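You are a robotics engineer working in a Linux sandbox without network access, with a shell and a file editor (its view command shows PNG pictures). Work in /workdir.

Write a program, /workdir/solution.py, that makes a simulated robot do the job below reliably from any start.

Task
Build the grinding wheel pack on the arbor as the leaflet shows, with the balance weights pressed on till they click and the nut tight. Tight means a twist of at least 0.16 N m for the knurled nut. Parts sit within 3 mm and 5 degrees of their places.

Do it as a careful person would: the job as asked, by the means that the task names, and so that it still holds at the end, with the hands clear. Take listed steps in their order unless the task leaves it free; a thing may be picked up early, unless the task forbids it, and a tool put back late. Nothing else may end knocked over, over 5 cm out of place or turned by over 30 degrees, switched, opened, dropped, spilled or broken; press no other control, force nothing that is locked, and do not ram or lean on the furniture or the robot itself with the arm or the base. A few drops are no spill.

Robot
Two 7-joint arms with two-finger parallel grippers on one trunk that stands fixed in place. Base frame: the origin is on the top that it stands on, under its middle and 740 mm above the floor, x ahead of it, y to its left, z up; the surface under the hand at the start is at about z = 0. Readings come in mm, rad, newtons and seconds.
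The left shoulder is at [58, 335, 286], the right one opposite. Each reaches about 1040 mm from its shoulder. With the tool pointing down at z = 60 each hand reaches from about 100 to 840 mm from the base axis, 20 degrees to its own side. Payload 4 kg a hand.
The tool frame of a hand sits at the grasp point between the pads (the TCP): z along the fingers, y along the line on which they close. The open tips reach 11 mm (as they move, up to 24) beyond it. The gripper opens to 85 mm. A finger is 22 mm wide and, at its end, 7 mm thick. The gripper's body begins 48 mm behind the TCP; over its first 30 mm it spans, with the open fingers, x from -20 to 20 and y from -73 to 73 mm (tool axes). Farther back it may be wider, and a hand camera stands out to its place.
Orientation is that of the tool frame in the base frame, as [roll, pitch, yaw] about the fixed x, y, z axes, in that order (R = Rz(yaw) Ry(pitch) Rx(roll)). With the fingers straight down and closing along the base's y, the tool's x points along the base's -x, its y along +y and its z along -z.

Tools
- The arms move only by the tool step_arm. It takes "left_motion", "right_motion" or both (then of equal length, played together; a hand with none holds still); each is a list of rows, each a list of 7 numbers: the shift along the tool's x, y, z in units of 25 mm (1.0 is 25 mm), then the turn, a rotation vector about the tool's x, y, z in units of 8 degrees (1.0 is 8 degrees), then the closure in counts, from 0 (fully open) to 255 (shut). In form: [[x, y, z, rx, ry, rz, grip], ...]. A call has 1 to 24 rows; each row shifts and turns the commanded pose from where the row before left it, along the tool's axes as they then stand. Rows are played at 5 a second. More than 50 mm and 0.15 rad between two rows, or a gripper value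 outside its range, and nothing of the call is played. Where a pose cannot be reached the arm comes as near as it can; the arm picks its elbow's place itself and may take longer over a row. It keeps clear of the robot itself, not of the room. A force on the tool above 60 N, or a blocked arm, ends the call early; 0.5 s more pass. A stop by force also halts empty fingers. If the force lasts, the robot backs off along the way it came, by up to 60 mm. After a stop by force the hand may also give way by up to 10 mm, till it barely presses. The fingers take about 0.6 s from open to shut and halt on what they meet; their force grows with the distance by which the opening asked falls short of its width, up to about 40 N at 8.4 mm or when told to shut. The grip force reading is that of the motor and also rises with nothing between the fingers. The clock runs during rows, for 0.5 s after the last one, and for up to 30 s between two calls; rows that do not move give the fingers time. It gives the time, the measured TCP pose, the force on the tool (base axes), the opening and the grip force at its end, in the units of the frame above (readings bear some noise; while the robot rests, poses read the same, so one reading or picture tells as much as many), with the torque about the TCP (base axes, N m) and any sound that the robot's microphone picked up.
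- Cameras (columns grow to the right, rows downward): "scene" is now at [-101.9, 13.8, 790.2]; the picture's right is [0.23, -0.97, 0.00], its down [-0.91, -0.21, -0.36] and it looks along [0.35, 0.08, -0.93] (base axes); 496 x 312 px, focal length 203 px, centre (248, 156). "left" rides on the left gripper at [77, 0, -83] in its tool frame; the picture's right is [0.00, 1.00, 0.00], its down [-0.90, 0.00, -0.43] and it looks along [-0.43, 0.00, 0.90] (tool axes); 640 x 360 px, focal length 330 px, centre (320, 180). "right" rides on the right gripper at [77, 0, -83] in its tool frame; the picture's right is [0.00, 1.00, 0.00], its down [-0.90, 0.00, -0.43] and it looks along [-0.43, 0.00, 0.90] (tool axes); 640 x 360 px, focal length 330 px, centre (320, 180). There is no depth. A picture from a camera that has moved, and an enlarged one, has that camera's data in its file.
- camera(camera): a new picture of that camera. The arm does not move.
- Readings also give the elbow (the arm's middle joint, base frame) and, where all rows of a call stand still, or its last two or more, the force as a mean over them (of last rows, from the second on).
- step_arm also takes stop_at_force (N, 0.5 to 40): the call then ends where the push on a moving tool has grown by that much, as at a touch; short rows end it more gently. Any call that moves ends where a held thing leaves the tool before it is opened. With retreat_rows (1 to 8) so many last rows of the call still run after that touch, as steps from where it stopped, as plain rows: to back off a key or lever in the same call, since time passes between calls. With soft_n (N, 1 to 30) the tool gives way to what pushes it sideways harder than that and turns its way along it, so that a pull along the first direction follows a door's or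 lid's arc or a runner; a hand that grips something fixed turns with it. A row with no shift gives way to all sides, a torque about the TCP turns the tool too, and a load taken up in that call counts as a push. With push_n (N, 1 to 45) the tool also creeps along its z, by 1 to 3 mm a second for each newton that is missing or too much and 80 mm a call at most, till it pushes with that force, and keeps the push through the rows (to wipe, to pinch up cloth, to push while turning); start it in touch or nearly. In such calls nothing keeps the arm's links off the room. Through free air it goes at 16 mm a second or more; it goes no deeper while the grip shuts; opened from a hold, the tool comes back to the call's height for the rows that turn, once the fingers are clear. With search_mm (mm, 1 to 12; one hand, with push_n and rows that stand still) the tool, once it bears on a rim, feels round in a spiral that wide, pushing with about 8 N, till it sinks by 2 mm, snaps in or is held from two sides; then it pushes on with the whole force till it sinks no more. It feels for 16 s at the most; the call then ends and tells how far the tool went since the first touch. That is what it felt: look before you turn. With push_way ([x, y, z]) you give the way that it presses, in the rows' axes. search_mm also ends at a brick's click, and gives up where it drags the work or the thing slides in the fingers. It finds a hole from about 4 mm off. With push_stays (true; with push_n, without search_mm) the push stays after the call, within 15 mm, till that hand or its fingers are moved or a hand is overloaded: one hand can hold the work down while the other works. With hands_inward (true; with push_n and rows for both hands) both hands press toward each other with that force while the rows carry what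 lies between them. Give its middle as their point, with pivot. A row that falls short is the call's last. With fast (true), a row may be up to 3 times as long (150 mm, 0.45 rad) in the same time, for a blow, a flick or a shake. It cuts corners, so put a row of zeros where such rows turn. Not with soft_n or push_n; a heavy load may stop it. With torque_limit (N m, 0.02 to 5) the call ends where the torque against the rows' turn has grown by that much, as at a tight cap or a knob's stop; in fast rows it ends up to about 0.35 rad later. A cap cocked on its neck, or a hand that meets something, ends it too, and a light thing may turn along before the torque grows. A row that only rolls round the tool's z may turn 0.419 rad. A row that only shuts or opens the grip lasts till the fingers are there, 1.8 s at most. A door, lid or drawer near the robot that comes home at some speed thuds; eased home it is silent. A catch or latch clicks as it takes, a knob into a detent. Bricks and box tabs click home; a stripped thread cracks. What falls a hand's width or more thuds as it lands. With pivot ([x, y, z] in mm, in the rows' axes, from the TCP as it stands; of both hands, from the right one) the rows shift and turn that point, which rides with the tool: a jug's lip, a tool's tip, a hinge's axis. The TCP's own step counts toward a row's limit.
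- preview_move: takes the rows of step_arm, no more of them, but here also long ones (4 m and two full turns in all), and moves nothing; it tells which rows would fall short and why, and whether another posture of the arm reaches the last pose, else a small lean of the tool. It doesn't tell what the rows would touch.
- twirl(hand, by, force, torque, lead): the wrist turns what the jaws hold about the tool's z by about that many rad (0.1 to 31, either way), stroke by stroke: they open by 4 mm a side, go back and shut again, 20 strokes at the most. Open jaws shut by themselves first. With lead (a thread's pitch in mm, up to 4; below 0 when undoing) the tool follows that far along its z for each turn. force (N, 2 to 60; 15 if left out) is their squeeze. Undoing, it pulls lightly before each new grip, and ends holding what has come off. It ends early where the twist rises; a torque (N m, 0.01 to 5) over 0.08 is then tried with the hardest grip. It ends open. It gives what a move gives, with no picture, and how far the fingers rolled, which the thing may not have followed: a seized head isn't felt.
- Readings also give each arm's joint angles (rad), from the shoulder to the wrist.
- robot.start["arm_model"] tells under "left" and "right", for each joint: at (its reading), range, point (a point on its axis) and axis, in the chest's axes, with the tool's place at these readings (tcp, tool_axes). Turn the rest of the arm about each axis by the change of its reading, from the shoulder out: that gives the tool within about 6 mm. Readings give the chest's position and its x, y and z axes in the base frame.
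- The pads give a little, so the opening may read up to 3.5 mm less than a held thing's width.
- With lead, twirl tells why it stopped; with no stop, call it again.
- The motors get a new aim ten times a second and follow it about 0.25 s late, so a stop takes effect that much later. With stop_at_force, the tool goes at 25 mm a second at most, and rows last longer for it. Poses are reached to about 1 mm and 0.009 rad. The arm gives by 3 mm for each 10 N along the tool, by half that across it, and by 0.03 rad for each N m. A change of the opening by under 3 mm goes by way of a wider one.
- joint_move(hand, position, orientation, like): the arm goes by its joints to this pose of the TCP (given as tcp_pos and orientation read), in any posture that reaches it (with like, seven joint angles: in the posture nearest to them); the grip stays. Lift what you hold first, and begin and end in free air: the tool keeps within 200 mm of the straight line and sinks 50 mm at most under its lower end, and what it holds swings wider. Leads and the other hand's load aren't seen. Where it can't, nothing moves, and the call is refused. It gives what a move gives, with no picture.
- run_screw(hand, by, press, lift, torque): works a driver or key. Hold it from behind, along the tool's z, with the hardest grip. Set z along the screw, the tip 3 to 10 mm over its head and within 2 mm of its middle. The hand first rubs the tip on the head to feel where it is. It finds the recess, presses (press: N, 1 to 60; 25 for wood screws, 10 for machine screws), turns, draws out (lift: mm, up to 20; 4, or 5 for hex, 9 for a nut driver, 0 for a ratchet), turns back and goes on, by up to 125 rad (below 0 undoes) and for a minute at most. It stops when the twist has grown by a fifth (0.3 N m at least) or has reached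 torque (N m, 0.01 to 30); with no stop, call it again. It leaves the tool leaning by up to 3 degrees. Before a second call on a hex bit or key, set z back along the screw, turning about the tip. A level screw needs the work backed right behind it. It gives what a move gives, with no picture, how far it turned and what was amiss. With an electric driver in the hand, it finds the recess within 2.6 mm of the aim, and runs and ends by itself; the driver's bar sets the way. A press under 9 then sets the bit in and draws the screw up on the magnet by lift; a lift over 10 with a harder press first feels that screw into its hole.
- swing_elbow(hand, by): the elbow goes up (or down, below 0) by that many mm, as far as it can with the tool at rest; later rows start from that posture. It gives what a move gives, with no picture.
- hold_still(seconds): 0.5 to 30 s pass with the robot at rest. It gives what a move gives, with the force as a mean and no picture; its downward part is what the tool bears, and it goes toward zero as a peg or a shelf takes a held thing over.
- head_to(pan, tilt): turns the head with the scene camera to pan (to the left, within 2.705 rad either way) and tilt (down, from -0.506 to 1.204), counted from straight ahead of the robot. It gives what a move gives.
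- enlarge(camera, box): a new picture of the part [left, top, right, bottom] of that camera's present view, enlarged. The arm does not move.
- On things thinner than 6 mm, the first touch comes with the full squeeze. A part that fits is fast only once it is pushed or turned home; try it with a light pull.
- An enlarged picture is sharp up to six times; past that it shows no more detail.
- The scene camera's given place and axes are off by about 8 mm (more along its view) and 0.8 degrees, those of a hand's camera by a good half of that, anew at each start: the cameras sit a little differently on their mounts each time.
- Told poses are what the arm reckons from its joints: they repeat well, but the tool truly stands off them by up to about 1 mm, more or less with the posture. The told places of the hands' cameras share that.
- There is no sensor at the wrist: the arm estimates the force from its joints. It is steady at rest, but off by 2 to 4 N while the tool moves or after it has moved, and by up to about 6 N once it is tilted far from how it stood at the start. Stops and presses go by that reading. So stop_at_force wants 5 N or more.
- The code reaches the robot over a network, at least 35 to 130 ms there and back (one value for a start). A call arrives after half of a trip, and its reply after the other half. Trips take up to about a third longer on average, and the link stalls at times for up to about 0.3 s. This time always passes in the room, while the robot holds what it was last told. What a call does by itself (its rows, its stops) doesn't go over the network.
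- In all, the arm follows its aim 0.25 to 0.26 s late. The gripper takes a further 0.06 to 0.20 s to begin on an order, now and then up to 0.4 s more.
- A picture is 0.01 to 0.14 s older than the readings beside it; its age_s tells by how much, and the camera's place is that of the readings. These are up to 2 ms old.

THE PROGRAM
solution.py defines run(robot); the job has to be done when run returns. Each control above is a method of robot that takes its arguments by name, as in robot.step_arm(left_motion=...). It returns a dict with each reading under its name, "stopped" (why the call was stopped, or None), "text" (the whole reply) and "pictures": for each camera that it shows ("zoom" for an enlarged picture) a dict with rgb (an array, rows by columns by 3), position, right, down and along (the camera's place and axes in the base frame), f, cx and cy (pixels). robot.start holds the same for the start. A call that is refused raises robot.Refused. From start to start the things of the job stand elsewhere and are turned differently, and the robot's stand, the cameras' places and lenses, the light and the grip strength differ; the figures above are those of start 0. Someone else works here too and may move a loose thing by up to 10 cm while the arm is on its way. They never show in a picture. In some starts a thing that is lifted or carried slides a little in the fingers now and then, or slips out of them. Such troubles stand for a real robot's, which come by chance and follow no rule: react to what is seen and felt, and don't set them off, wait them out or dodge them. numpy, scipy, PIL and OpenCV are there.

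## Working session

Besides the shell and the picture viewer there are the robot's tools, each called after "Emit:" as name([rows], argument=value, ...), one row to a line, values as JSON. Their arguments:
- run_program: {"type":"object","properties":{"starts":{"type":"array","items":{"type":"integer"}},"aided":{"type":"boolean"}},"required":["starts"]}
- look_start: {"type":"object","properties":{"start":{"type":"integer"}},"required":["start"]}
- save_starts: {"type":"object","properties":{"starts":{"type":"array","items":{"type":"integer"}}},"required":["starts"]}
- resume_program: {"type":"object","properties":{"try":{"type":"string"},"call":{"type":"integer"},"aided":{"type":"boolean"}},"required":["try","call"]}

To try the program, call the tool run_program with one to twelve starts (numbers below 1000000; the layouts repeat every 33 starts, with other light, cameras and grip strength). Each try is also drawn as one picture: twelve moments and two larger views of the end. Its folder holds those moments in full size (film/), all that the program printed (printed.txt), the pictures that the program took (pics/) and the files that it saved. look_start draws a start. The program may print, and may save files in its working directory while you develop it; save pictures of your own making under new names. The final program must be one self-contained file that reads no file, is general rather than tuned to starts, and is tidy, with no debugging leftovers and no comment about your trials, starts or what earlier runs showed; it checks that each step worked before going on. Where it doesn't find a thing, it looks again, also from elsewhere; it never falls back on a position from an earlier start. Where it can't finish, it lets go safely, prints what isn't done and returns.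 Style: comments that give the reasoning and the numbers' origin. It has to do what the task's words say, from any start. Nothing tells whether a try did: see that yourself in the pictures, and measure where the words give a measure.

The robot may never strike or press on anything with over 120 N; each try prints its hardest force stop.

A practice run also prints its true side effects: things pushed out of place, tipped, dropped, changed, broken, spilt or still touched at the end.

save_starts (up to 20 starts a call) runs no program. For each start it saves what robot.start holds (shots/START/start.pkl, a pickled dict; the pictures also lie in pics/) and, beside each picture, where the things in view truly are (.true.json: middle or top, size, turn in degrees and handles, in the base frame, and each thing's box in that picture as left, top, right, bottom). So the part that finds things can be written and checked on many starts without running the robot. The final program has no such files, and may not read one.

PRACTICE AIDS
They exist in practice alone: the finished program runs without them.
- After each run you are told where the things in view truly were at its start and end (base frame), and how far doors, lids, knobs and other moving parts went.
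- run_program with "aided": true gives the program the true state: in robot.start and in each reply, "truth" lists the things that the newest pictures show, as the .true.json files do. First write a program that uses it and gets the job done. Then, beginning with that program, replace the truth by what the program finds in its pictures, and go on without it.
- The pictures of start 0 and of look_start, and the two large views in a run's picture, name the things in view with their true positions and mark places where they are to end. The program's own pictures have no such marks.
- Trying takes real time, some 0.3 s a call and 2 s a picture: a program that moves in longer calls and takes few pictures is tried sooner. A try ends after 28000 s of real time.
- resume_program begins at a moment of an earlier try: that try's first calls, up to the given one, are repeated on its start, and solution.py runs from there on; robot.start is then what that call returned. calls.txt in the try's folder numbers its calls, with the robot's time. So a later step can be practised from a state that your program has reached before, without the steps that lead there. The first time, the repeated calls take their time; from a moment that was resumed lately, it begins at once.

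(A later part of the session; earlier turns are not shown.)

```bash
cd /workdir; cat dev/p5_plan.py dev/p6_hand.py
```

```text
# ---------------------------------------------------------------------------------------
# Planning
# ---------------------------------------------------------------------------------------

HEADINGS = np.arange(24) * 15 * DEG
SWIVELS = np.array([0, -20, 20, -40, 40, -60, 60]) * DEG
PARK = np.array([0.0, 0.05, 0.0, 0.95, 0.0, 1.85, 0.0])    # folded, the hand 580 mm over the table
SPAN = (262.0, 722.0)   # the elbow allows 243 to 735 mm from shoulder to wrist
SPARE_GAP = 14.0        # the fingers open this much wider than a part to go round it


@dataclass
class Load:
    """A part in the fingers: its foot and its axes in the tool frame."""
    thing: Thing
    at: np.ndarray
    axes: np.ndarray

    @classmethod
    def planned(cls, thing, tilt):
        """The grasp at this tilt, with the pads' lowest corner at the kind's grip_z."""
        tip, axes = tip_reach(2 * thing.kind.radius), tool_axes(0.0, tilt).T
        up, corner = axes[:, 2], np.array([-11.0, 0.0, tip])
        # Only the low corner of a leaning pad reaches a flat part, so the part's axis goes there.
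        through = np.array([-5.7 * min(1.0, tilt / (25 * DEG)), 0.0, tip - 5.3])
        return cls(thing, through + up * ((corner - through) @ up - thing.kind.grip_z), axes)

    def poses(self, feet, headings):
        """TCP places and tool axes that stand the part upright on these feet."""
        axes = about(2, headings) @ self.axes.T
        return feet - axes @ self.at, axes

    @property
    def gap(self):
        return 2 * self.thing.kind.radius

    def balls(self):
        kind = self.thing.kind
        middle = self.at + self.axes[:, 2] * kind.height / 2
        return np.vstack([finger_balls(self.gap), [*middle, np.hypot(kind.radius, kind.height / 2)]])


@dataclass
class Options:
    """For each heading of a job at one place: its cost and the posture to begin it in."""
    headings: np.ndarray
    cost: np.ndarray
    joints: np.ndarray

    def best(self):
        i = self.cost.argmin()
        return self.headings[i], self.joints[i]


def rate(room, hand, headings, tcps, axes, gap):
    """Rates going through tool places (step, heading, 3) with these axes (heading, 3, 3)."""
    arm, options = hand.arm, Options(headings, np.full(len(axes), np.inf), np.zeros((len(axes), 7)))
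    near = room.hand_clearance(tcps, axes, finger_balls(gap)).min(0)
    span = arm.span(tcps, axes)
    spare = np.minimum(span - SPAN[0], SPAN[1] - span).min(0)
    fits = (near > 1.5) & (spare > 0)
    for tcp, rot in hand.refused:
        fits &= (np.linalg.norm(tcps - tcp, axis=-1).min(0) > 60) | ((axes * rot).sum((1, 2)) < 2.9)
    if not fits.any():
        return options
    postures = arm.inverse(tcps[:, fits, None], axes[fits, None], SWIVELS)  # branch, step, heading, swivel
    slack = arm.slack(postures).min(1)
    links = room.arm_clearance(postures[0]).min(0)
    smooth = abs(np.diff(postures, axis=1)).max((1, -1)) < 1.2
    first = postures[:, 0]
    # Each margin costs the more the thinner it is; plain postures near the present one are cheap.
    cost = (0.4 / (slack.clip(0) + 0.05) + 30 / (links.clip(0) + 10) + abs(SWIVELS)
            + abs(first) @ [0.1, 0, 0.25, 0, 0.25, 0, 0.15] + 0.2 * abs(first - hand.joints).max(-1))
    cost = np.where((slack > 0.12) & (links > 0) & smooth, cost, np.inf)
    cost, first = (np.moveaxis(a, 1, 0).reshape(fits.sum(), -1, *a.shape[3:]) for a in (cost, first))
    options.cost[fits] = cost.min(1) + 30 / (near[fits] + 2) + 20 / (spare[fits] + 10)
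    options.joints[fits] = first[np.arange(len(first)), cost.argmin(1)]
    return options


def route(room, start, goal, extra):
    """Postures that lead from start to goal by straight joint moves, or None."""
    arm = room.arm
    ends = np.array([start, goal])
    margin = min(15.0, room.clearance(ends, extra).min() - 3)
    lowest = min(120.0, arm.forward(ends)[2][:, 2].min() - 15)

    def free(a, b, samples):
        line = a[..., None, :] + (b - a)[..., None, :] * np.linspace(0, 1, samples)[:, None]
        _, _, tcp, axes = arm.forward(line)
        span = arm.span(tcp, axes)
        return ((room.clearance(line, extra) > margin) & (tcp[..., 2] > lowest) & (span > 250)).all(-1)

    def surely_free(path):
        return all(free(a, b, int(abs(b - a).max() / 0.02) + 3) for a, b in zip(path, path[1:]))

    def length(*path):
        """How far the hand and the elbow travel; sampled, since straight joint moves swing out."""
        line = np.concatenate([np.linspace(a, b, 6) for a, b in zip(path, path[1:])])
        elbow, _, tcp, _ = arm.forward(line)
        steps = [np.linalg.norm(np.diff(p, axis=0), axis=-1).sum(0) for p in (tcp, elbow, line)]
        return steps[0] + 0.3 * steps[1] + 60 * steps[2]

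    if surely_free(ends):
        return [goal]
    # Detours: postures strewn round the straight move and toward the parked one, ever wider.
    random = np.random.default_rng(0)
    for spread in (0.12, 0.25, 0.5):
        share, rise = random.random((2, 300, 1))
        vias = start + (goal - start) * (1.4 * share - 0.2).clip(0, 1)
        vias[:, 1::2] += ((PARK * arm.sign - vias) * rise * 2 * spread)[:, 1::2]
        vias = (vias + random.normal(0, spread, vias.shape)).clip(arm.low + 0.1, arm.high - 0.1)
        vias = vias[room.clearance(vias, extra) > 25]
        starts, goals = np.broadcast_to(start, vias.shape), np.broadcast_to(goal, vias.shape)
        out, back = free(starts, vias, 14), free(vias, goals, 14)
        paths = [[start, via, goal] for via in vias[out & back]]
        if not paths and out.any() and back.any():
            a, b = random.choice(vias[out], 150), random.choice(vias[back], 150)
            paths = [[start, p, q, goal] for p, q, ok in zip(a, b, free(a, b, 14)) if ok]
        for path in sorted(paths, key=lambda path: length(*path))[:20]:
            if surely_free(path):
                return path[1:]
    return None


def legs(arm, start, goal):
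    """Splits a straight joint move so that joint_move has no cause to take another way."""
    line = np.linspace(start, goal, 11)
    tcp = arm.forward(line)[2]
    bulge = np.linalg.norm(tcp - np.linspace(tcp[0], tcp[-1], 11), axis=1).max()
    if bulge < 100 and tcp[:, 2].min() > min(tcp[0, 2], tcp[-1, 2]) - 25 and abs(goal - start).max() < 2:
        return [goal]
    return legs(arm, start, line[5]) + legs(arm, line[5], goal)


# ---------------------------------------------------------------------------------------
# A hand with its arm and camera
# ---------------------------------------------------------------------------------------

class Slipped(Trouble):
    """The part has left the fingers."""


class Declined(Trouble):
    """The robot would not carry out a call."""


class Link:
    """Passes calls to the robot and keeps its latest readings."""

    def __init__(self, robot):
        self.robot, self.state = robot, robot.start

    def __call__(self, tool, **arguments):
        try:
            reply = getattr(self.robot, tool)(**arguments)
        except self.robot.Refused as refusal:
            raise Declined(f"{tool} was refused: {refusal}") from None
        if "left_tcp_pos" in reply:
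            self.state = reply
        return reply

    def enlarged(self, camera, wide, low, high):
        """The picture of at least the pixel box low to high of that camera's wide view."""
        size = wide.size * np.clip(((high - low) / wide.size).max(), 1 / 6, 1)
        corner = ((low + high - size) / 2).clip(0, wide.size - size)
        box = [float(v) for v in (*corner, *(corner + size))]
        return self("enlarge", camera=camera, box=box)["pictures"]["zoom"]


class Hand:
    def __init__(self, link, side):
        self.link, self.side = link, side
        self.arm = Arm(link.state["arm_model"][side], link.state["chest position"])
        self.home = PARK * self.arm.sign
        self.other = None
        self.lens = link.state["pictures"][side]
        self.mount = fit_mount(self.lens, self.gap)
        self.counts = 0
        self.load = None
        self.refused = []       # tool poses that the arm could not take

    tcp = property(lambda self: np.array(self.link.state[self.side + "_tcp_pos"], float))
    joints = property(lambda self: np.array(self.link.state[self.side + "_joint angles"], float))
    twist = property(lambda self: float(self.link.state[self.side + "_wrist_torque"][2]))
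    heard = property(lambda self: "snap" in str(self.link.state.get("heard")))
    gap = property(lambda self: float(self.link.state[self.side + "_finger_gap"]))

    @property
    def axes(self):
        return Rotation.from_euler("xyz", self.link.state[self.side + "_orientation"]).as_matrix()

    @property
    def foot(self):
        """Where the foot of the held part is."""
        return self.tcp + self.axes @ self.load.at

    @property
    def parked(self):
        return np.linalg.norm(self.tcp - self.arm.forward(self.home)[2]) < 20

    def act(self, tool, **arguments):
        reply = self.link(tool, **arguments)
        # The pads give by up to 3.5 mm; a smaller opening than that means empty fingers.
        if self.load and self.gap < self.load.gap - 5:
            name, self.load = self.load.thing.kind.name, None
            raise Slipped(f"the {name} slipped out of the fingers")
        return reply

    def rows(self, rows, **options):
        rows = [[*(float(v) for v in row), self.counts] for row in rows]
        return self.act("step_arm", **{self.side + "_motion": rows}, **options)

    def rest(self, count=3, **options):
        return self.rows(np.zeros((count, 6)), **options)

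    def move(self, tcp, axes=None, step=20.0, **options):
        """Goes in a straight line, step mm to a row; tells whether it met something."""
        start, shift = self.axes, tcp - self.tcp
        spin = np.zeros(3) if axes is None else Rotation.from_matrix(start.T @ axes).as_rotvec()
        n = int(max(np.linalg.norm(shift) / step, np.linalg.norm(spin) / 0.1)) + 1
        rows = [[*(shift / n @ start @ turn(spin * i / n) / 25), *(spin / n / (8 * DEG))] for i in range(n)]
        for i in range(0, n, 24):
            if self.rows(rows[i:i + 24], **options)["stopped"]:
                return True
        return False

    def go(self, tcp, axes=None, step=20.0):
        """A move through free air, which has to arrive."""
        met = self.move(tcp, axes, step)
        if not met and np.linalg.norm(self.tcp - tcp) > 2.5:
            met = self.move(tcp, axes, step)    # after a press the rows start from an aim that lay off
        if met or np.linalg.norm(self.tcp - tcp) > 5:
            self.refused.append((tcp, self.axes if axes is None else axes))
            raise Trouble(f"the {self.side} hand did not get where it was sent")

    def open_to(self, gap):
        self.counts = int(np.clip(round(255 * (1 - gap / 85)), 0, 255))
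        self.rest(1)

    def travel(self, room, goal):
        path = route(room, self.joints, goal, self.load.balls() if self.load else finger_balls(self.gap))
        if path is None:
            self.refused.append(self.arm.forward(goal)[2:])
            raise Trouble(f"the {self.side} arm has no free way")
        self.follow(path)

    def follow(self, path):
        for via in path:
            for joints in legs(self.arm, self.joints, via):
                self.swing(joints)

    def swing(self, joints, halvings=3):
        """One joint move.  Near a straight wrist the robot finds its way only over short ones."""
        _, _, tcp, axes = self.arm.forward(joints)
        try:
            reply = self.act("joint_move", hand=self.side, position=tcp.tolist(), like=joints.tolist(),
                             orientation=Rotation.from_matrix(axes).as_euler("xyz").tolist())
        except Declined:
            if halvings == 0:
                self.refused.append((tcp, axes))
                raise
            self.swing((self.joints + joints) / 2, halvings - 1)
            self.swing(joints, halvings - 1)
            return
        if reply["stopped"]:
            raise Trouble(f"the {self.side} arm was stopped: {reply['stopped']}")

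    @property
    def camera_pose(self):
        """From the TCP and the measured mount: the told place is off by several mm."""
        return self.tcp + self.axes @ self.mount.at, self.axes @ self.mount.axes

    def view(self, points=None, border=6.0):
        """A picture, enlarged round the points with a border of so many mm if they are given."""
        eye, axes = self.camera_pose
        if points is None:
            return View.of(self.link("camera", camera=self.side)["pictures"][self.side], eye, axes)
        wide = View.of(self.lens, eye, axes)
        points = points.reshape(-1, 3)
        pixels = wide.project(points)
        extra = border * wide.f / np.linalg.norm(points - eye, axis=1).min()
        return View.of(self.link.enlarged(self.side, wide, pixels.min(0) - extra, pixels.max(0) + extra), eye, axes)

    def measure(self, pieces, at, axes, give, reach, screens=(), view=None):
        """Fits pieces that are expected at this pose, in a picture enlarged round them."""
        def model(eye):
            return outline(pieces, eye, screens)

        if view is None:
            view = self.view(at + model((self.camera_pose[0] - at) @ axes)[0] @ axes.T, reach + 2)
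        found = fit(view, model, at, axes, give, reach)
        # A long search treats the shape as flat, so a short one from its result has to follow.
        return found if reach < 8 else fit(view, model, found.at * (1, 1, 0) + at * UP, axes, give, 4.0)
```

```bash
cd /workdir; cat dev/p7_job.py dev/p9_debug.py
```

```text
# ---------------------------------------------------------------------------------------
# The job
# ---------------------------------------------------------------------------------------

# Tilts of the grasp and what they cost.  At 35 degrees the palm passes the shaft and the
# camera looks straight down the bore; twirl needs the fingers along the nut's axis.
DISC_TILTS = {35 * DEG: 0.0, 45 * DEG: 0.8, 25 * DEG: 0.8, 0.0: 1.5, 55 * DEG: 2.5}
TILTS = {WEIGHT: {35 * DEG: 0.0, 25 * DEG: 0.3, 45 * DEG: 1.0, 0.0: 2.0}, NUT: {0.0: 0.0}}
PITCH = 1.75    # of an M12 thread
TIGHT = 0.16    # N m, from the task
STILL = 1e-6    # the give of a freedom that a fit is not to use


@dataclass
class Seat:
    """Where a part belongs: its foot from the arbor's foot, and where its way down begins."""
    kind: Kind
    offset: np.ndarray
    entry: float


class Job:
    def __init__(self, robot):
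        self.link = Link(robot)
        self.hands = left, right = [Hand(self.link, side) for side in SIDES]
        left.other, right.other = right, left
        self.world = World()
        self.table = {}                 # the table's colour in each camera
        self.head_error = np.zeros(3)   # what the head camera's places have to be shifted by

    # -- Moving about -------------------------------------------------------------------

    def travel(self, hand, joints):
        self.park(hand.other)
        hand.travel(Room(self.world, hand), joints)

    def park(self, hand):
        if not hand.parked:
            hand.travel(Room(self.world, hand, idle_joints=hand.other.joints), hand.home)

    # -- Looking ------------------------------------------------------------------------

    def note(self, things, eye, doubt):
        """Enters what a camera at eye has found; a surer sighting replaces a less sure one."""
        world, seen = self.world, []
        for thing in things:
            sight = np.linspace(thing.at + thing.top * UP, eye, 150)
            from_axis = np.linalg.norm((sight - world.arbor)[:, :2], axis=1)
            if (world.leaflet_distance(sight).min() == 0 or from_axis[0] < 45
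                    or (world.built and from_axis[sight[:, 2] < world.stack_top + 20].min() < 25)):
                continue    # a drawing on the leaflet, or a part of the pack
            thing.doubt = doubt
            twins = [known for known in world.loose if known.overlaps(thing, known.doubt + doubt)]
            if all(known.doubt >= doubt for known in twins):
                world.loose = [known for known in world.loose if known not in twins] + [thing]
                seen.append(thing)
        return seen

    def scan(self, hand=None):
        """Maps the table in enlarged tiles, from a hand's camera or the head's."""
        world, camera = self.world, hand.side if hand else "scene"
        pose = hand.camera_pose if hand else ()
        wide = View.of(self.link("camera", camera=camera)["pictures"][camera], *pose)
        if camera not in self.table:
            self.table[camera] = table_colour(wide)
        table, middle, half = self.table[camera], (520, 0), (560, 720)
        rough = Plan([wide], middle, half, 0.0, 20.0)
        n = 3 if hand else 5        # either way about one pixel to the millimetre
        size = wide.size / n
        boxes = np.unique(wide.project(rough.points[is_table(rough.log, table) & rough.seen]) // size, axis=0)
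        tiles = [View.of(self.link.enlarged(camera, wide, box * size - 2, (box + 1) * size + 2), *pose)
                 for box in boxes]
        plan = Plan(tiles or [wide], middle, half, 10.0, 1.0)
        if world.arbor is None:
            world.arbor, world.front = find_plate(plan, table) or (None, 0.0)
        if world.arbor is not None and world.leaflet is None:
            world.leaflet = find_leaflet(wide, table, world.arbor)
        if world.leaflet is not None:
            # The plate's lettered side is the one that faces away from the leaflet.
            world.front += np.pi * (np.cos(world.front - world.leaflet[2]) > 0)
            parts = find_parts(plan, table)
            for thing in parts if hand is None else ():
                thing.at += self.head_error
            self.note(parts, wide.eye, 8.0 if hand else 12.0)

    def survey(self):
        """Parks the arms out of the view, then finds arbor, leaflet and parts."""
        world = self.world
        for hand in self.hands:
            hand.go(hand.tcp + 75 * UP)     # well over the leaflet, wherever it stands
            hand.follow([hand.home])
        for pan, hand in ((0.0, None), (0.0, self.hands[0]), (0.0, self.hands[1]), (0.5, None), (-0.5, None)):
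            if world.leaflet is None:
                self.link("head_to", pan=pan, tilt=1.02)
                self.scan(hand)
        if world.leaflet is None:
            raise GiveUp("the arbor and its leaflet were not found")
        # The hand cameras are measured in, the head's is not: the arbor ties its map to theirs.
        fits = [hand.measure(world.pack(), world.arbor, np.eye(3), [20, 20, 1, 0.003, 0.003, 0.03], 40)
                for hand in self.hands]
        fits = [found for found in fits if found.support > 0.5]
        if fits:
            self.head_error = (np.mean([found.at for found in fits], 0) - world.arbor) * (1, 1, 0)
            world.arbor, world.doubt = world.arbor + self.head_error, 6.0
            world.front += np.mean([np.arctan2(found.axes[1, 0], found.axes[0, 0]) for found in fits])
            world.leaflet = tuple(world.leaflet + self.head_error)
            for thing in world.loose:
                thing.at += self.head_error

    def look_at(self, spot, turned=0.0):
        """Maps the table from 380 mm over a spot; tells whether a hand could get there."""
        best = (np.inf, None, None)
        for hand, tilt in product(self.hands, (25 * DEG, 50 * DEG)):
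            axes = tool_axes(HEADINGS, tilt)
            tcp = spot - axes @ (CAMERA_EYE + 380 * CAMERA_AXES[:, 2])
            options = rate(Room(self.world, hand), hand, HEADINGS, np.stack([tcp, tcp]), axes, 85.0)
            options.cost += tilt + 2 * hand.parked + 3 * np.cos(HEADINGS - turned)
            best = min(best, (options.cost.min(), hand, options.best()[1]), key=lambda entry: entry[0])
        if best[1] is not None:
            self.travel(best[1], best[2])
            self.scan(best[1])

    def find(self, kind, near=None):
        """The known loose parts of a kind; if there is none, looks from ever more places."""
        def from_parked(hand):
            for arm in self.hands:
                self.park(arm)
            self.scan(hand)

        arbor = self.world.arbor
        looks = [] if near is None else [partial(self.look_at, near)]
        looks += [partial(from_parked, hand) for hand in (*self.hands, None)]
        looks += [partial(self.look_at, arbor + 170 * level(heading), heading) for heading in np.arange(4) * 90 * DEG]
        looks += [partial(self.look_at, np.array([150.0, y, 0.0])) for y in (-480, -160, 160, 480)]
        for look in [lambda: None, *looks]:
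            look()
            things = [thing for thing in self.world.loose if thing.kind is kind]
            if things:
                return things
        raise GiveUp(f"no {kind.name} is to be seen")

    def measure_loose(self, hand, thing, reach):
        """Measures a part on the table closely; tells whether it is there."""
        view = hand.view(thing.at + thing.reach * level(HEADINGS) + [[[0, 0, 0]], [[0, 0, thing.top]]], reach + 2)
        found = hand.measure([(thing.kind, np.zeros(3))], thing.at, np.eye(3),
                             [reach, reach, thing.kind.radius / 30, 0.002, 0.002, STILL], reach, view=view)
        if found.support < thing.kind.support:
            return False
        thing.at, thing.doubt = found.at * (1, 1, 0), 2.0
        if thing.kind is BLUE:
            thing.spin = find_pins(view, found.at)
        return True

    def measure_load(self, hand):
        """Measures how the part sits in the fingers now; it may have slid or turned."""
        load, kind = hand.load, hand.load.thing.kind
        found = hand.measure(load.thing.pieces(), hand.foot, hand.axes @ load.axes,
                             [3, 1, 2, 0.01, 0.08, 0.1 if kind is BLUE else STILL], 7)
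        if found.support < kind.support:
            raise Trouble(f"the {kind.name} does not sit in the fingers as it should")
        # The line of sight is measured well, the distance along it only by the part's size, to
        # some 18 mm / radius.  So the old distance stands unless the part has visibly shifted.
        sight, shift = unit(hand.foot - hand.camera_pose[0]), found.at - hand.foot
        if np.linalg.norm(np.cross(shift, sight)) < 1.2 and abs(shift @ sight) < 18 / kind.radius:
            found.at -= sight * (shift @ sight)
        load.at, load.axes = (found.at - hand.tcp) @ hand.axes, hand.axes.T @ found.axes

    def measure_pack(self, hand):
        """The pack's pose as this hand sees it now, which shares the errors of its own place."""
        world = self.world
        screens = [(hand.load.thing.kind, hand.foot - world.arbor)] if hand.load else []
        found = hand.measure(world.pack(), world.arbor, np.eye(3),
                             [world.doubt + 2, world.doubt + 2, 1, 0.003, 0.003, 0.03], world.doubt + 4, screens)
        if found.support < 0.4:
            raise Trouble("the pack does not look as it should")
        world.arbor, world.doubt = found.at * (1, 1, 0), 0.0
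        return found

    # -- Choosing hand and grasp --------------------------------------------------------

    def table_options(self, hand, load, foot, headings=HEADINGS):
        """Picking up or setting down at foot: from a view of it, over it, then down."""
        tcp, axes = load.poses(foot, headings)
        tcps = np.stack([tcp - 60 * axes[..., 2] + 25 * UP, tcp + 25 * UP, tcp])
        return rate(Room(self.world, hand, but=load.thing), hand, headings, tcps, axes, load.gap + SPARE_GAP)

    def seat_options(self, hand, load, seat, headings=HEADINGS):
        """Seating: from a view of the seat past the part, over the seat, then down."""
        foot = self.world.arbor + seat.offset
        aside = foot * (1, 1, 0) + (TIP_Z + 14) * UP - (load.gap / 2 + 26) * level(headings)
        feet = np.stack(np.broadcast_arrays(aside, foot * (1, 1, 0) + seat.entry * UP, foot))
        return rate(Room(self.world, hand, floor=foot[2]), hand, headings, *load.poses(feet, headings),
                    load.gap + SPARE_GAP)

    def direct_plans(self, thing, seat):
        """(cost, hand, load, pick options) for each grasp that takes the part to its seat."""
        for hand, (tilt, extra) in product(self.hands, TILTS.get(thing.kind, DISC_TILTS).items()):
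            load = Load.planned(thing, tilt)
            picks = self.table_options(hand, load, thing.at)
            if np.isfinite(picks.cost.min()):
                seating = self.seat_options(hand, load, seat).cost
                if thing.kind is BLUE:
                    # Its pins have to end at set headings, so pick and seating go in pairs.
                    shift = round((self.world.front - thing.spin) / HEADINGS[1])
                    picks.cost += np.tile(np.roll(seating, -shift).reshape(3, -1).min(0), 3)
                else:
                    picks.cost += seating.min()
                yield picks.cost.min() + extra + 1.0 * (hand.parked and not hand.other.parked), hand, load, picks

    def plan(self, things, seat):
        """Hand, load, pick options and, where no one grasp will do, a spot to regrasp at."""
        plans = [plan for thing in things for plan in self.direct_plans(thing, seat) if plan[0] < 40]
        if plans:
            return *min(plans, key=lambda plan: plan[0])[1:], None
        plans = []
        for thing, hand, (tilt, extra) in product(things, self.hands, DISC_TILTS.items()):
            load = Load.planned(thing, tilt)
            picks = self.table_options(hand, load, thing.at)
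            plans.append((picks.cost.min() + extra, hand, load, picks))
        for _, hand, load, picks in sorted((plan for plan in plans if plan[0] < np.inf), key=lambda plan: plan[0]):
            room = Room(self.world, hand, but=load.thing)
            spots = np.vstack([self.world.arbor + radius * level(HEADINGS) for radius in (125, 160)])
            spots = spots[room.distance(spots) > load.gap / 2 + 35]
            for spot in sorted(spots, key=lambda spot: np.linalg.norm(spot - load.thing.at)):
                stand_in = Thing(load.thing.kind, spot)
                if (self.table_options(hand, load, spot).cost.min() < 12
                        and any(plan[0] < 20 for plan in self.direct_plans(stand_in, seat))):
                    return hand, load, picks, spot
        raise GiveUp(f"no hand can take the {seat.kind.name} to its place")

    # -- Handling -----------------------------------------------------------------------

    def inspect(self, hand, thing):
        """Looks at a part and its neighbours from near by; the part as now known, or None."""
        wide = hand.view()
        self.world.loose.remove(thing)
        seen = self.note(find_parts(Plan([wide], thing.at, 150, 10.0, 1.0), self.table[hand.side]), wide.eye, 3.0)
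        same = [other for other in seen if other.kind is thing.kind and other.overlaps(thing, 25)]
        if same:
            thing.at, thing.doubt = same[0].at, same[0].doubt
            self.world.loose.remove(same[0])
        elif any(other.overlaps(thing, 0) for other in seen):
            return False
        if not self.measure_loose(hand, thing, thing.doubt + 3):
            return False
        self.world.loose.append(thing)
        return True

    def pick(self, hand, load, heading):
        """From the view of the part to holding it 70 mm up."""
        thing = load.thing
        tcp, axes = load.poses(thing.at, heading)
        hand.go(tcp + (thing.top + 14) * UP, axes)
        for _ in range(3):
            blocked = hand.move(tcp, stop_at_force=8) and hand.tcp[2] > tcp[2] + 2
            # A last look, as the part may be moved while the hand is on its way.
            if not self.measure_loose(hand, thing, 6.0) or blocked:
                raise Trouble(f"the {thing.kind.name} is not between the fingers")
            tcp, _ = load.poses(thing.at, heading)
            if np.linalg.norm((tcp - hand.tcp)[:2]) < 2.0:
                break
        hand.open_to(load.gap - 9)      # 8.4 mm short of the width gives the full 40 N
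        if abs(hand.gap - load.gap + 1) > 2.8:
            raise Trouble(f"the fingers did not close on the {thing.kind.name}")
        hand.load = load
        load.at = (thing.at - hand.tcp) @ hand.axes
        thing.spin -= heading           # from here on it counts from the load's own x axis
        self.world.loose.remove(thing)
        hand.go(hand.tcp + 70 * UP)
        self.measure_load(hand)

    def let_go(self, hand, height):
        """Opens the fingers and lifts their tips to that height."""
        load, foot = hand.load, hand.foot
        hand.load = None
        hand.open_to(load.gap + SPARE_GAP)
        hand.go(hand.tcp + (height - foot[2]) * UP)

    def set_down(self, hand, spot):
        load = hand.load
        heading, joints = self.table_options(hand, load, spot).best()
        self.travel(hand, joints)
        self.measure_load(hand)
        hand.go(*load.poses(spot + 25 * UP, heading))
        hand.move(hand.tcp - (hand.foot[2] + 4) * UP, stop_at_force=8)
        self.world.loose.append(Thing(load.thing.kind, hand.foot * (1, 1, 0), 3.0, load.thing.spin + heading))
        self.let_go(hand, 70)

    def fetch(self, seat):
        """Gets a part for the seat into a hand that can seat it."""
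        near = self.missed
        for _ in range(8):
            holder = next((hand for hand in self.hands if hand.load), None)
            if holder:
                return holder
            hand, load, picks, spot = self.plan(self.find(seat.kind, near), seat)
            thing, (heading, joints) = load.thing, picks.best()
            near = self.missed = thing.at
            if abs(joints - hand.joints).max() > 0.02:
                self.travel(hand, joints)
            hand.open_to(load.gap + SPARE_GAP)
            if not self.inspect(hand, thing):
                continue
            # What the close look has shown may call for another grasp.
            still_good = self.table_options(hand, load, thing.at, np.array([heading])).cost[0] < 20
            if still_good and thing.kind is BLUE and spot is None:
                ends = self.world.front - thing.spin + heading + np.arange(3) * 120 * DEG
                still_good = self.seat_options(hand, load, seat, ends).cost.min() < 20
            if still_good or np.linalg.norm(thing.at - near) < 2.5 and thing.kind is not BLUE:
                self.pick(hand, load, heading)
                if spot is not None:
                    self.set_down(hand, spot)
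        raise Trouble(f"the {seat.kind.name} could not be picked up")

    def line_up(self, hand, seat):
        """Brings the held part over its seat; gives the seat's place as this hand sees it."""
        load, headings = hand.load, HEADINGS
        if seat.kind is BLUE:
            # The leaflet's view from above has one pin toward the plate's lettered side.
            headings = self.world.front - load.thing.spin + np.arange(3) * 120 * DEG
        options = self.seat_options(hand, load, seat, headings)
        if options.cost.min() == np.inf:
            raise Trouble(f"the {seat.kind.name} can't be seated as it is held")
        heading, joints = options.best()
        self.travel(hand, joints)
        self.measure_load(hand)
        pack = self.measure_pack(hand)
        over = pack.at + pack.axes @ (seat.offset * (1, 1, 0) + 120 * UP)
        over[2] = seat.entry
        hand.go(*load.poses(over * (1, 1, 0) + (TIP_Z + 8) * UP, heading))
        for _ in range(4):
            self.measure_load(hand)
            lean = np.linalg.norm((hand.axes @ load.axes)[:2, 2])
            if np.linalg.norm((hand.foot - over)[:2]) < 0.7 and lean < 1.2 * DEG:
                break
            hand.go(*load.poses(over, heading))
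        return over * (1, 1, 0) + seat.offset[2] * UP, heading

    # -- The leaflet's steps ------------------------------------------------------------

    def lower(self, hand, foot, force, step=20.0):
        """Lowers the held part till it meets something; tells how far over foot that was."""
        # The arm gives 3 mm for each 10 N, so the aim has to lie that much and more below.
        hand.move(hand.tcp + (foot[2] - 2 - 0.4 * force - hand.foot[2]) * UP, step=step, stop_at_force=force)
        return hand.foot[2] - foot[2]

    def put_disc(self):
        world = self.world
        kind = STACK[len(world.built)]
        seat = Seat(kind, world.stack_top * UP, TIP_Z + 5)
        hand = self.fetch(seat)
        thing = hand.load.thing
        foot, heading = self.line_up(hand, seat)
        short = self.lower(hand, foot, 10)
        if short > 2.5:
            raise Trouble(f"the {kind.name} stopped {short:.0f} mm over its place")
        world.built.append(kind)
        if kind is BLUE:
            world.pin_angle = heading + thing.spin
        self.let_go(hand, TIP_Z + 30)

    def put_weight(self):
        world = self.world
        pin = len(world.weighted)
        seat = Seat(WEIGHT, world.pin(pin), world.stack_top + PIN.height + 5)
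        hand = self.fetch(seat)
        foot, _ = self.line_up(hand, seat)
        short = self.lower(hand, foot, 5, step=1.2)
        if not hand.heard and short > 5.5:
            raise Trouble("the balance weight missed its pin")
        grasp, hand.load, clicked = hand.load, None, hand.heard
        hand.open_to(grasp.gap + SPARE_GAP)
        if not clicked:
            # A weak grip slides before the catch takes, so the shut fingertips press on its top.
            hand.go(hand.tcp + 20 * UP)
            hand.open_to(0)
            for force in (14, 20, 28):
                hand.move(hand.tcp - 18 * UP, step=1.5, stop_at_force=force)
                if clicked := hand.heard:
                    break
            else:
                raise Trouble("the balance weight did not click")
        world.weighted.append(pin)
        hand.go(hand.tcp + 40 * UP)

    def put_nut(self):
        world = self.world
        seat = Seat(NUT, world.stack_top * UP, TIP_Z + 5)
        hand = self.fetch(seat)
        foot, _ = self.line_up(hand, seat)
        if self.lower(hand, foot, 6, step=1.5) > TIP_Z + 1 - foot[2]:
            raise Trouble("the knurled nut did not take the thread's tip")
        grasp, hand.load = hand.load, None
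        world.nut = grasp.thing
        world.nut.at = hand.tcp + hand.axes @ grasp.at
        self.run_down(hand, grasp)

    def run_down(self, hand, grasp):
        """Turns the nut, which stands between the fingers, down its thread and tight."""
        world, nut = self.world, self.world.nut
        for _ in range(8):
            reply = hand.act("twirl", hand=hand.side, by=31, lead=PITCH, torque=TIGHT + 0.04)
            found = hand.measure([(NUT, np.zeros(3))], hand.tcp + hand.axes @ grasp.at, np.eye(3),
                                 [2, 2, 3, 0.02, 0.02, STILL], 7)
            if found.support < NUT.support:
                raise Trouble("the knurled nut is not between the fingers")
            nut.at = found.at
            if reply["stopped"] and nut.at[2] < world.stack_top + 3:
                break
        else:
            raise Trouble("the knurled nut does not run down")
        hand.open_to(grasp.gap + SPARE_GAP)
        idle = hand.twist
        hand.open_to(0)
        twists = []
        for _ in range(6):
            hand.rows([[0, 0, 0, 0, 0, 3 / 8]] + [[0] * 6] * 2)
            twists.append(hand.twist - idle)
        print("twists", np.round(twists, 2), idle)
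        hand.open_to(grasp.gap + SPARE_GAP)
        world.tight = np.median(twists[2:]) >= TIGHT
        hand.go(hand.tcp + 60 * UP)

    def back_off(self):
        """After trouble: empty fingers open a little, and any low hand rises straight up."""
        for hand in self.hands:
            if hand.load is None and hand.gap < 60 and not hand.parked:
                hand.open_to(hand.gap + SPARE_GAP)
            near_arbor = np.linalg.norm((hand.tcp - self.world.arbor)[:2]) < 90
            rise = (TIP_Z + 50 if near_arbor else 100) - hand.tcp[2]
            if rise > 0:
                hand.move(hand.tcp + rise * UP, step=10.0)

    def steps_left(self):
        """The leaflet's steps that are still to do, as (what, method)."""
        world = self.world
        return ([(f"put on the {kind.name}", self.put_disc) for kind in STACK[len(world.built):]]
                + [("press on a balance weight", self.put_weight)] * (3 - len(world.weighted))
                + [("put on the knurled nut", self.put_nut)] * (world.nut is None))

    def build(self):
        self.survey()
        for hand in self.hands:
            self.table[hand.side] = table_colour(hand.view())
        while steps := self.steps_left():
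            what, step = steps[0]
            print(f"Next: {what}.")
            self.missed, trouble = None, None
            for _ in range(7):
                try:
                    if trouble:
                        self.back_off()
                    if len(self.steps_left()) == len(steps):
                        step()
                    break
                except Trouble as caught:
                    trouble = caught
                    print(f"Trouble: {trouble}.")
            else:
                raise GiveUp(trouble)
        for hand in self.hands:
            self.park(hand)


def run(robot):
    job = Job(robot)
    try:
        job.build()
        print("DONE", job.world.tight)
    except GiveUp as reason:
        print("GAVE UP", reason)


# ---- development only ----
import pickle as _pk
from PIL import Image as _Im
np.set_printoptions(precision=2, suppress=True, linewidth=200)
import builtins as _b
_log = open('log.txt', 'w')
def print(*a):
    _b.print(*a, file=_log, flush=True)
    if str(a[0]).startswith(('Trouble', 'DONE', 'GAVE', 'twists', 'Not done', 'Done')): _b.print(*(str(x)[:110] for x in a))
_fit0, _call0, _n = fit, Link.__call__, [0]
def fit(view, model, at, axes, give, reach):
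    f = _fit0(view, model, at, axes, give, reach)
    if np.any(view.eye):
        _n[0] += 1
        im = view.rgb.astype(np.uint8).copy()
        for u, v in view.project(f.at + model((view.eye - f.at) @ f.axes)[0] @ f.axes.T) - .5:
            if abs(u) < 1e4 and abs(v) < 1e4: cv2.circle(im, (int(u * 16), int(v * 16)), 6, (255, 0, 255), -1, cv2.LINE_AA, 4)
        cv2.putText(im, f"{_n[0]} {f.support:.2f}", (5, 22), 0, .7, (255, 255, 0), 2)
        _Im.fromarray(im).save(f"fit{_n[0]:03d}.jpg", quality=88)
        _pk.dump(dict(rgb=view.rgb.astype(np.uint8), eye=view.eye, axes=view.axes, f=view.f, centre=view.centre, at=at, rot=axes, give=give, reach=reach), open(f"fit{_n[0]:03d}.pkl", "wb"))
        print(f"   fit{_n[0]:03d} sup {f.support:.2f} at {f.at} moved {f.at - at} turned {Rotation.from_matrix(axes.T @ f.axes).as_rotvec() / DEG}")
    return f
def _call(self, tool, **a):
    try: r = _call0(self, tool, **a)
    except Declined as e:
        print('   REFUSED', tool, str(e)[:200], a.get('hand'), np.array(a.get('position', 0)), np.array(a.get('like', 0))); raise
    _n.append(0)
    h = a.get('hand') or ('left' if 'left_motion' in a else 'right' if 'right_motion' in a else None)
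    if h:
        known = ('left', 'right', 'chest', 'head', 'pict', 'truth', 'text', 'time')
        opts = {k: v for k, v in a.items() if k not in ('hand', 'left_motion', 'right_motion', 'position', 'orientation', 'like')}
        print(f"  #{len(_n) - 1} {r['time_s']} {tool} {h[0]} {opts or ''} {r[h + '_tcp_pos']} F{r[h + '_contact_force']} T{r[h + '_wrist_torque'][2]} gap {r[h + '_finger_gap']}/{r[h + '_grasp_force']}",
              {k: str(v).replace('stopped in row', 'row').replace('the force on the tool changed by as much as was asked', 'force').split('; the comm')[0][:150] for k, v in r.items() if not k.startswith(known + ('stopped in', 'stopped (')) and v} or '',
              f"dq {abs(np.array(r[h + '_joint angles']) - a['like']).max():.2f}" if 'like' in a else '')
    return r
Link.__call__ = _call

_scan0 = Job.scan
def _scan(self, hand=None):
    _scan0(self, hand)
    print('   scan', hand and hand.side, self.world.arbor, [(t.kind.name[:9], *np.round(t.at[:2]).astype(int).tolist(), t.doubt) for t in self.world.loose])
Job.scan = _scan
_plan0 = Job.plan
def _plan(self, things, seat):
    r = _plan0(self, things, seat)
    print('   plan', r[0].side, r[1].thing.kind, r[1].thing.at, 'tilt %.0f' % (np.arccos(-r[1].axes[2, 2]) / DEG), 'cost %.1f' % r[2].cost.min(), 'head %.0f' % (r[2].best()[0] / DEG), r[3])
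    return r
Job.plan = _plan
```

```bash
cd /workdir; cat dev/mkx.py dev/resume_lib.py; ls dev; ls runs; cat dev/x5*.py | head -80
```

```text
import pickle, sys
exec(open('/workdir/dev/tl.py').read())
s=pickle.load(open(f'/workdir/shots/{sys.argv[1]}/start.pkl','rb'))
d={k:s[k] for k in ('arm_model','chest position')}
m={}
for side in SIDES:
    f=fit_mount(s['pictures'][side], s[side+'_finger_gap']); m[side]=(f.at.tolist(), f.axes.tolist())
src=''.join(open('/workdir/dev/'+f).read() for f in ('p1_geom.py','p2_room.py','p3_see.py','p4_find.py','p5_plan.py','p6_hand.py','p7_job.py','p9_debug.py','resume_lib.py'))
open('/workdir/solution.py','w').write(src+'\nSTART='+repr(d)+'\nMOUNT='+repr(m)+'\n'+open('/workdir/dev/'+sys.argv[2]).read())

def resumed(robot):
    st = dict(robot.start); st.update(START)
    hs = []
    link = Link(robot)
    for side in SIDES:
        h = Hand.__new__(Hand); h.link, h.side = link, side
        h.arm = Arm(st['arm_model'][side], st['chest position']); h.home = PARK * h.arm.sign; h.refused = []; h.load = None
        h.counts = int(round(255 * (1 - min(h.gap, 85) / 85)))
        h.mount = Fit(np.array(MOUNT[side][0]), np.array(MOUNT[side][1]), 1.0)
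        h.lens = link('camera', camera=side)['pictures'][side]
        hs.append(h)
    hs[0].other, hs[1].other = hs[1], hs[0]
    job = Job.__new__(Job); job.link, job.hands = link, hs
    return job
arbors.json
big.py
cal0r.npy
e1.py
e2.py
e3.py
e4.py
e5.py
lib0.py
mk.sh
mkx.py
mont.py
p1_geom.py
p2_room.py
p3_see.py
p4_find.py
p5_plan.py
p6_hand.py
p7_job.py
p9_debug.py
resume_lib.py
t10.py
t11.py
t12.py
t13.py
t14.py
t15.py
t16.py
t17.py
t18.py
t19.py
t2.py
t20.py
t3.py
t4.py
t5.py
t6.py
t7.py
t8.py
t9.py
tl.py
vis0.py
x1.py
x2.py
x3.py
x4.py
x4show.py
x5.py
003_start0
004_start0
005_start0
006_start0
007_start6
008_start1
008_start5
009_start1
009_start10
009_start13
009_start14
009_start15
009_start20
009_start25
009_start4
009_start5
009_start8
010_start0
011_start0
012_start0
013_start0
014_start0
015_start0
016_start0
017_start0
018_start0
019_start1
019_start2
019_start3
019_start4
019_start5
019_start6
020_start2
021_start2
021_start3
022_start2
023_start0
024_start2
import numpy as np
def run(robot):
    H = HAND
    def nut():
        r = robot.camera(camera=H)
        return [t.get('yaw') for t in r.get('truth', []) if 'nut' in t['name']][0]
    def rot(deg, n=1, g=255, **k):
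        r = robot.step_arm(**{H + '_motion': [[0,0,0,0,0,deg/8,g]] * n}, **k)
        return r
    def tw(**k):
        r = robot.twirl(hand=H, **k); print(k, r['stopped'], r.get('fingers rolled'), r.get('strokes'), r.get('heard'), '->', nut())
    print(nut())
    tw(by=1.0, torque=0.2); tw(by=1.0, torque=0.24); tw(by=1.0, torque=0.3, lead=1.75); tw(by=1.0, torque=0.5, force=60)
    for rate in (6, 20):
        rot(0, g=120); rot(-20, 3, g=120); rot(0); r = rot(rate, 60 // rate); print(rate, r[H + '_wrist_torque'], r[H + '_grasp_force'], nut())
    rot(0, g=120)
    tw(by=-0.8, torque=0.3, force=60, lead=-1.75)
    rot(0, g=120); rot(-20, 3, g=120); rot(0); r = rot(2, 24);  r = rot(2, 24); print('slow', r[H + '_grasp_force'], nut())
    rot(0, g=120); rot(-20, 3, g=120); rot(0); r = rot(20, 3); print('fast', r[H + '_grasp_force'], nut())
    rot(0, g=120)
    tw(by=1.0, torque=0.2)
```

```bash
cd /workdir; grep -h twirl runs/021_start*/log.txt | cut -c1-330; cat runs/024_start2/printed.txt | cut -c1-200; grep -h -B3 -A1 "slipped" runs/019*/log.txt runs/021*/log.txt | cut -c1-220
```

```text
  #262 395.9 twirl r {'by': 31, 'lead': 1.75, 'torque': 0.2} [479.7, -20.0, 165.7] F[1.4, -2.4, 0.9] T0.03 gap 48.4/0.2 {'fingers rolled': '15.882', 'strokes': '6'} 
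  #264 455.4 twirl r {'by': 31, 'lead': 1.75, 'torque': 0.2} [479.1, -20.1, 163.2] F[0.5, -2.7, 0.3] T-0.04 gap 48.4/0.1 {'fingers rolled': '12.566', 'strokes': '5'} 
  #266 508.8 twirl r {'by': 31, 'lead': 1.75, 'torque': 0.2} [480.0, -21.0, 161.0] F[1.5, -3.0, 1.3] T-0.1 gap 48.4/0.1 {'stopped': 'the twist at the wrist rose to the torque asked for', 'fingers rolled': '8.762', 'strokes': '5'} 
  #260 395.9 twirl l {'by': 31, 'lead': 1.75, 'torque': 0.2} [480.0, -19.8, 165.9] F[1.7, 0.5, 0.5] T-0.01 gap 48.0/0.0 {'fingers rolled': '15.01', 'strokes': '6'} 
  #262 468.4 twirl l {'by': 31, 'lead': 1.75, 'torque': 0.2} [480.3, -20.0, 163.1] F[0.6, 0.6, -0.5] T0.11 gap 48.0/0.1 {'fingers rolled': '15.708', 'strokes': '6'} 
  #264 518.5 twirl l {'by': 31, 'lead': 1.75, 'torque': 0.2} [480.3, -20.6, 161.4] F[0.4, 0.3, 0.3] T0.2 gap 48.0/0.0 {'stopped': 'the twist at the wrist rose to the torque asked for', 'fingers rolled': '6.51', 'strokes': '5'} 
169.0
{'by': 1.0, 'torque': 0.2} the twist at the wrist rose to the torque asked for 0.017 2 None -> 169.0
{'by': 1.0, 'torque': 0.24} None 0.995 2 None -> 168.0
{'by': 1.0, 'torque': 0.3, 'lead': 1.75} None 0.995 1 None -> 168.0
{'by': 1.0, 'torque': 0.5, 'force': 60} None 0.995 1 None -> 168.0
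6 [0.3, 0.18, 0.15] 20.5 167.0
20 [0.37, 0.18, 0.0] 21.0 163.0
{'by': -0.8, 'torque': 0.3, 'force': 60, 'lead': -1.75} None -0.803 1 None -> 164.0
slow 21.0 164.0
fast 20.9 161.0
{'by': 1.0, 'torque': 0.2} the twist at the wrist rose to the torque asked for 0.035 2 None -> 161.0
   fit042 sup 0.78 at [725.94 -68.94   0.08] moved [0.32 0.04 0.08] turned [-0.01 -0.01 -0.  ]
  #187 196.9 step_arm l  [724.7, -65.9, 23.3] F[0.6, 0.9, 0.7] gap 58.0/31.5  
  #188 198.3 step_arm l  [725.0, -66.4, 93.7] F[0.4, -0.4, -0.6] gap 47.2/0.0  
Trouble: the cream wheel slipped out of the fingers.
  #189 199.3 step_arm l  [725.2, -66.5, 93.5] F[0.4, -0.5, -0.3] gap 61.6/0.1  
--
   fit047 sup 0.93 at [ 800.92 -123.28   68.37] moved [ 0.05 -0.1  -0.53] turned [0.03 0.02 0.1 ]
  #165 204.3 joint_move l  [695.4, -91.8, 150.5] F[-0.6, 1.9, -0.7] gap 58.0/16.8  dq 0.03
  #166 207.1 joint_move l  [614.5, -23.5, 150.1] F[-0.7, 0.9, 0.5] gap 48.8/0.1 {'stopped': 'stopped (left hand): the held thing left the tool; the commanded pose ', 'heard': 'thud', 'stopped (left hand)': 'the held thin
Trouble: the balance flange slipped out of the fingers.
  #167 208.1 step_arm l  [614.6, -25.0, 149.2] F[-1.2, 1.8, 1.8] gap 62.8/0.1  
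--
  #214 256.5 step_arm r  [399.4, 99.4, 96.8] F[0.6, -3.2, 0.1] gap 12.0/16.9  
   fit056 sup 0.75 at [399.44  99.67  69.22] moved [ 0.07 -0.15 -1.08] turned [-0.37 -0.23 -0.  ]
  #216 258.2 joint_move r  [394.7, 77.6, 156.5] F[0.3, -2.2, 0.7] gap 4.0/0.1 {'heard': 'thud'} dq 0.04
Trouble: the balance weight slipped out of the fingers.
  #217 259.2 step_arm r  [394.7, 77.7, 156.4] F[0.4, -2.4, 1.0] gap 18.0/0.0  
```

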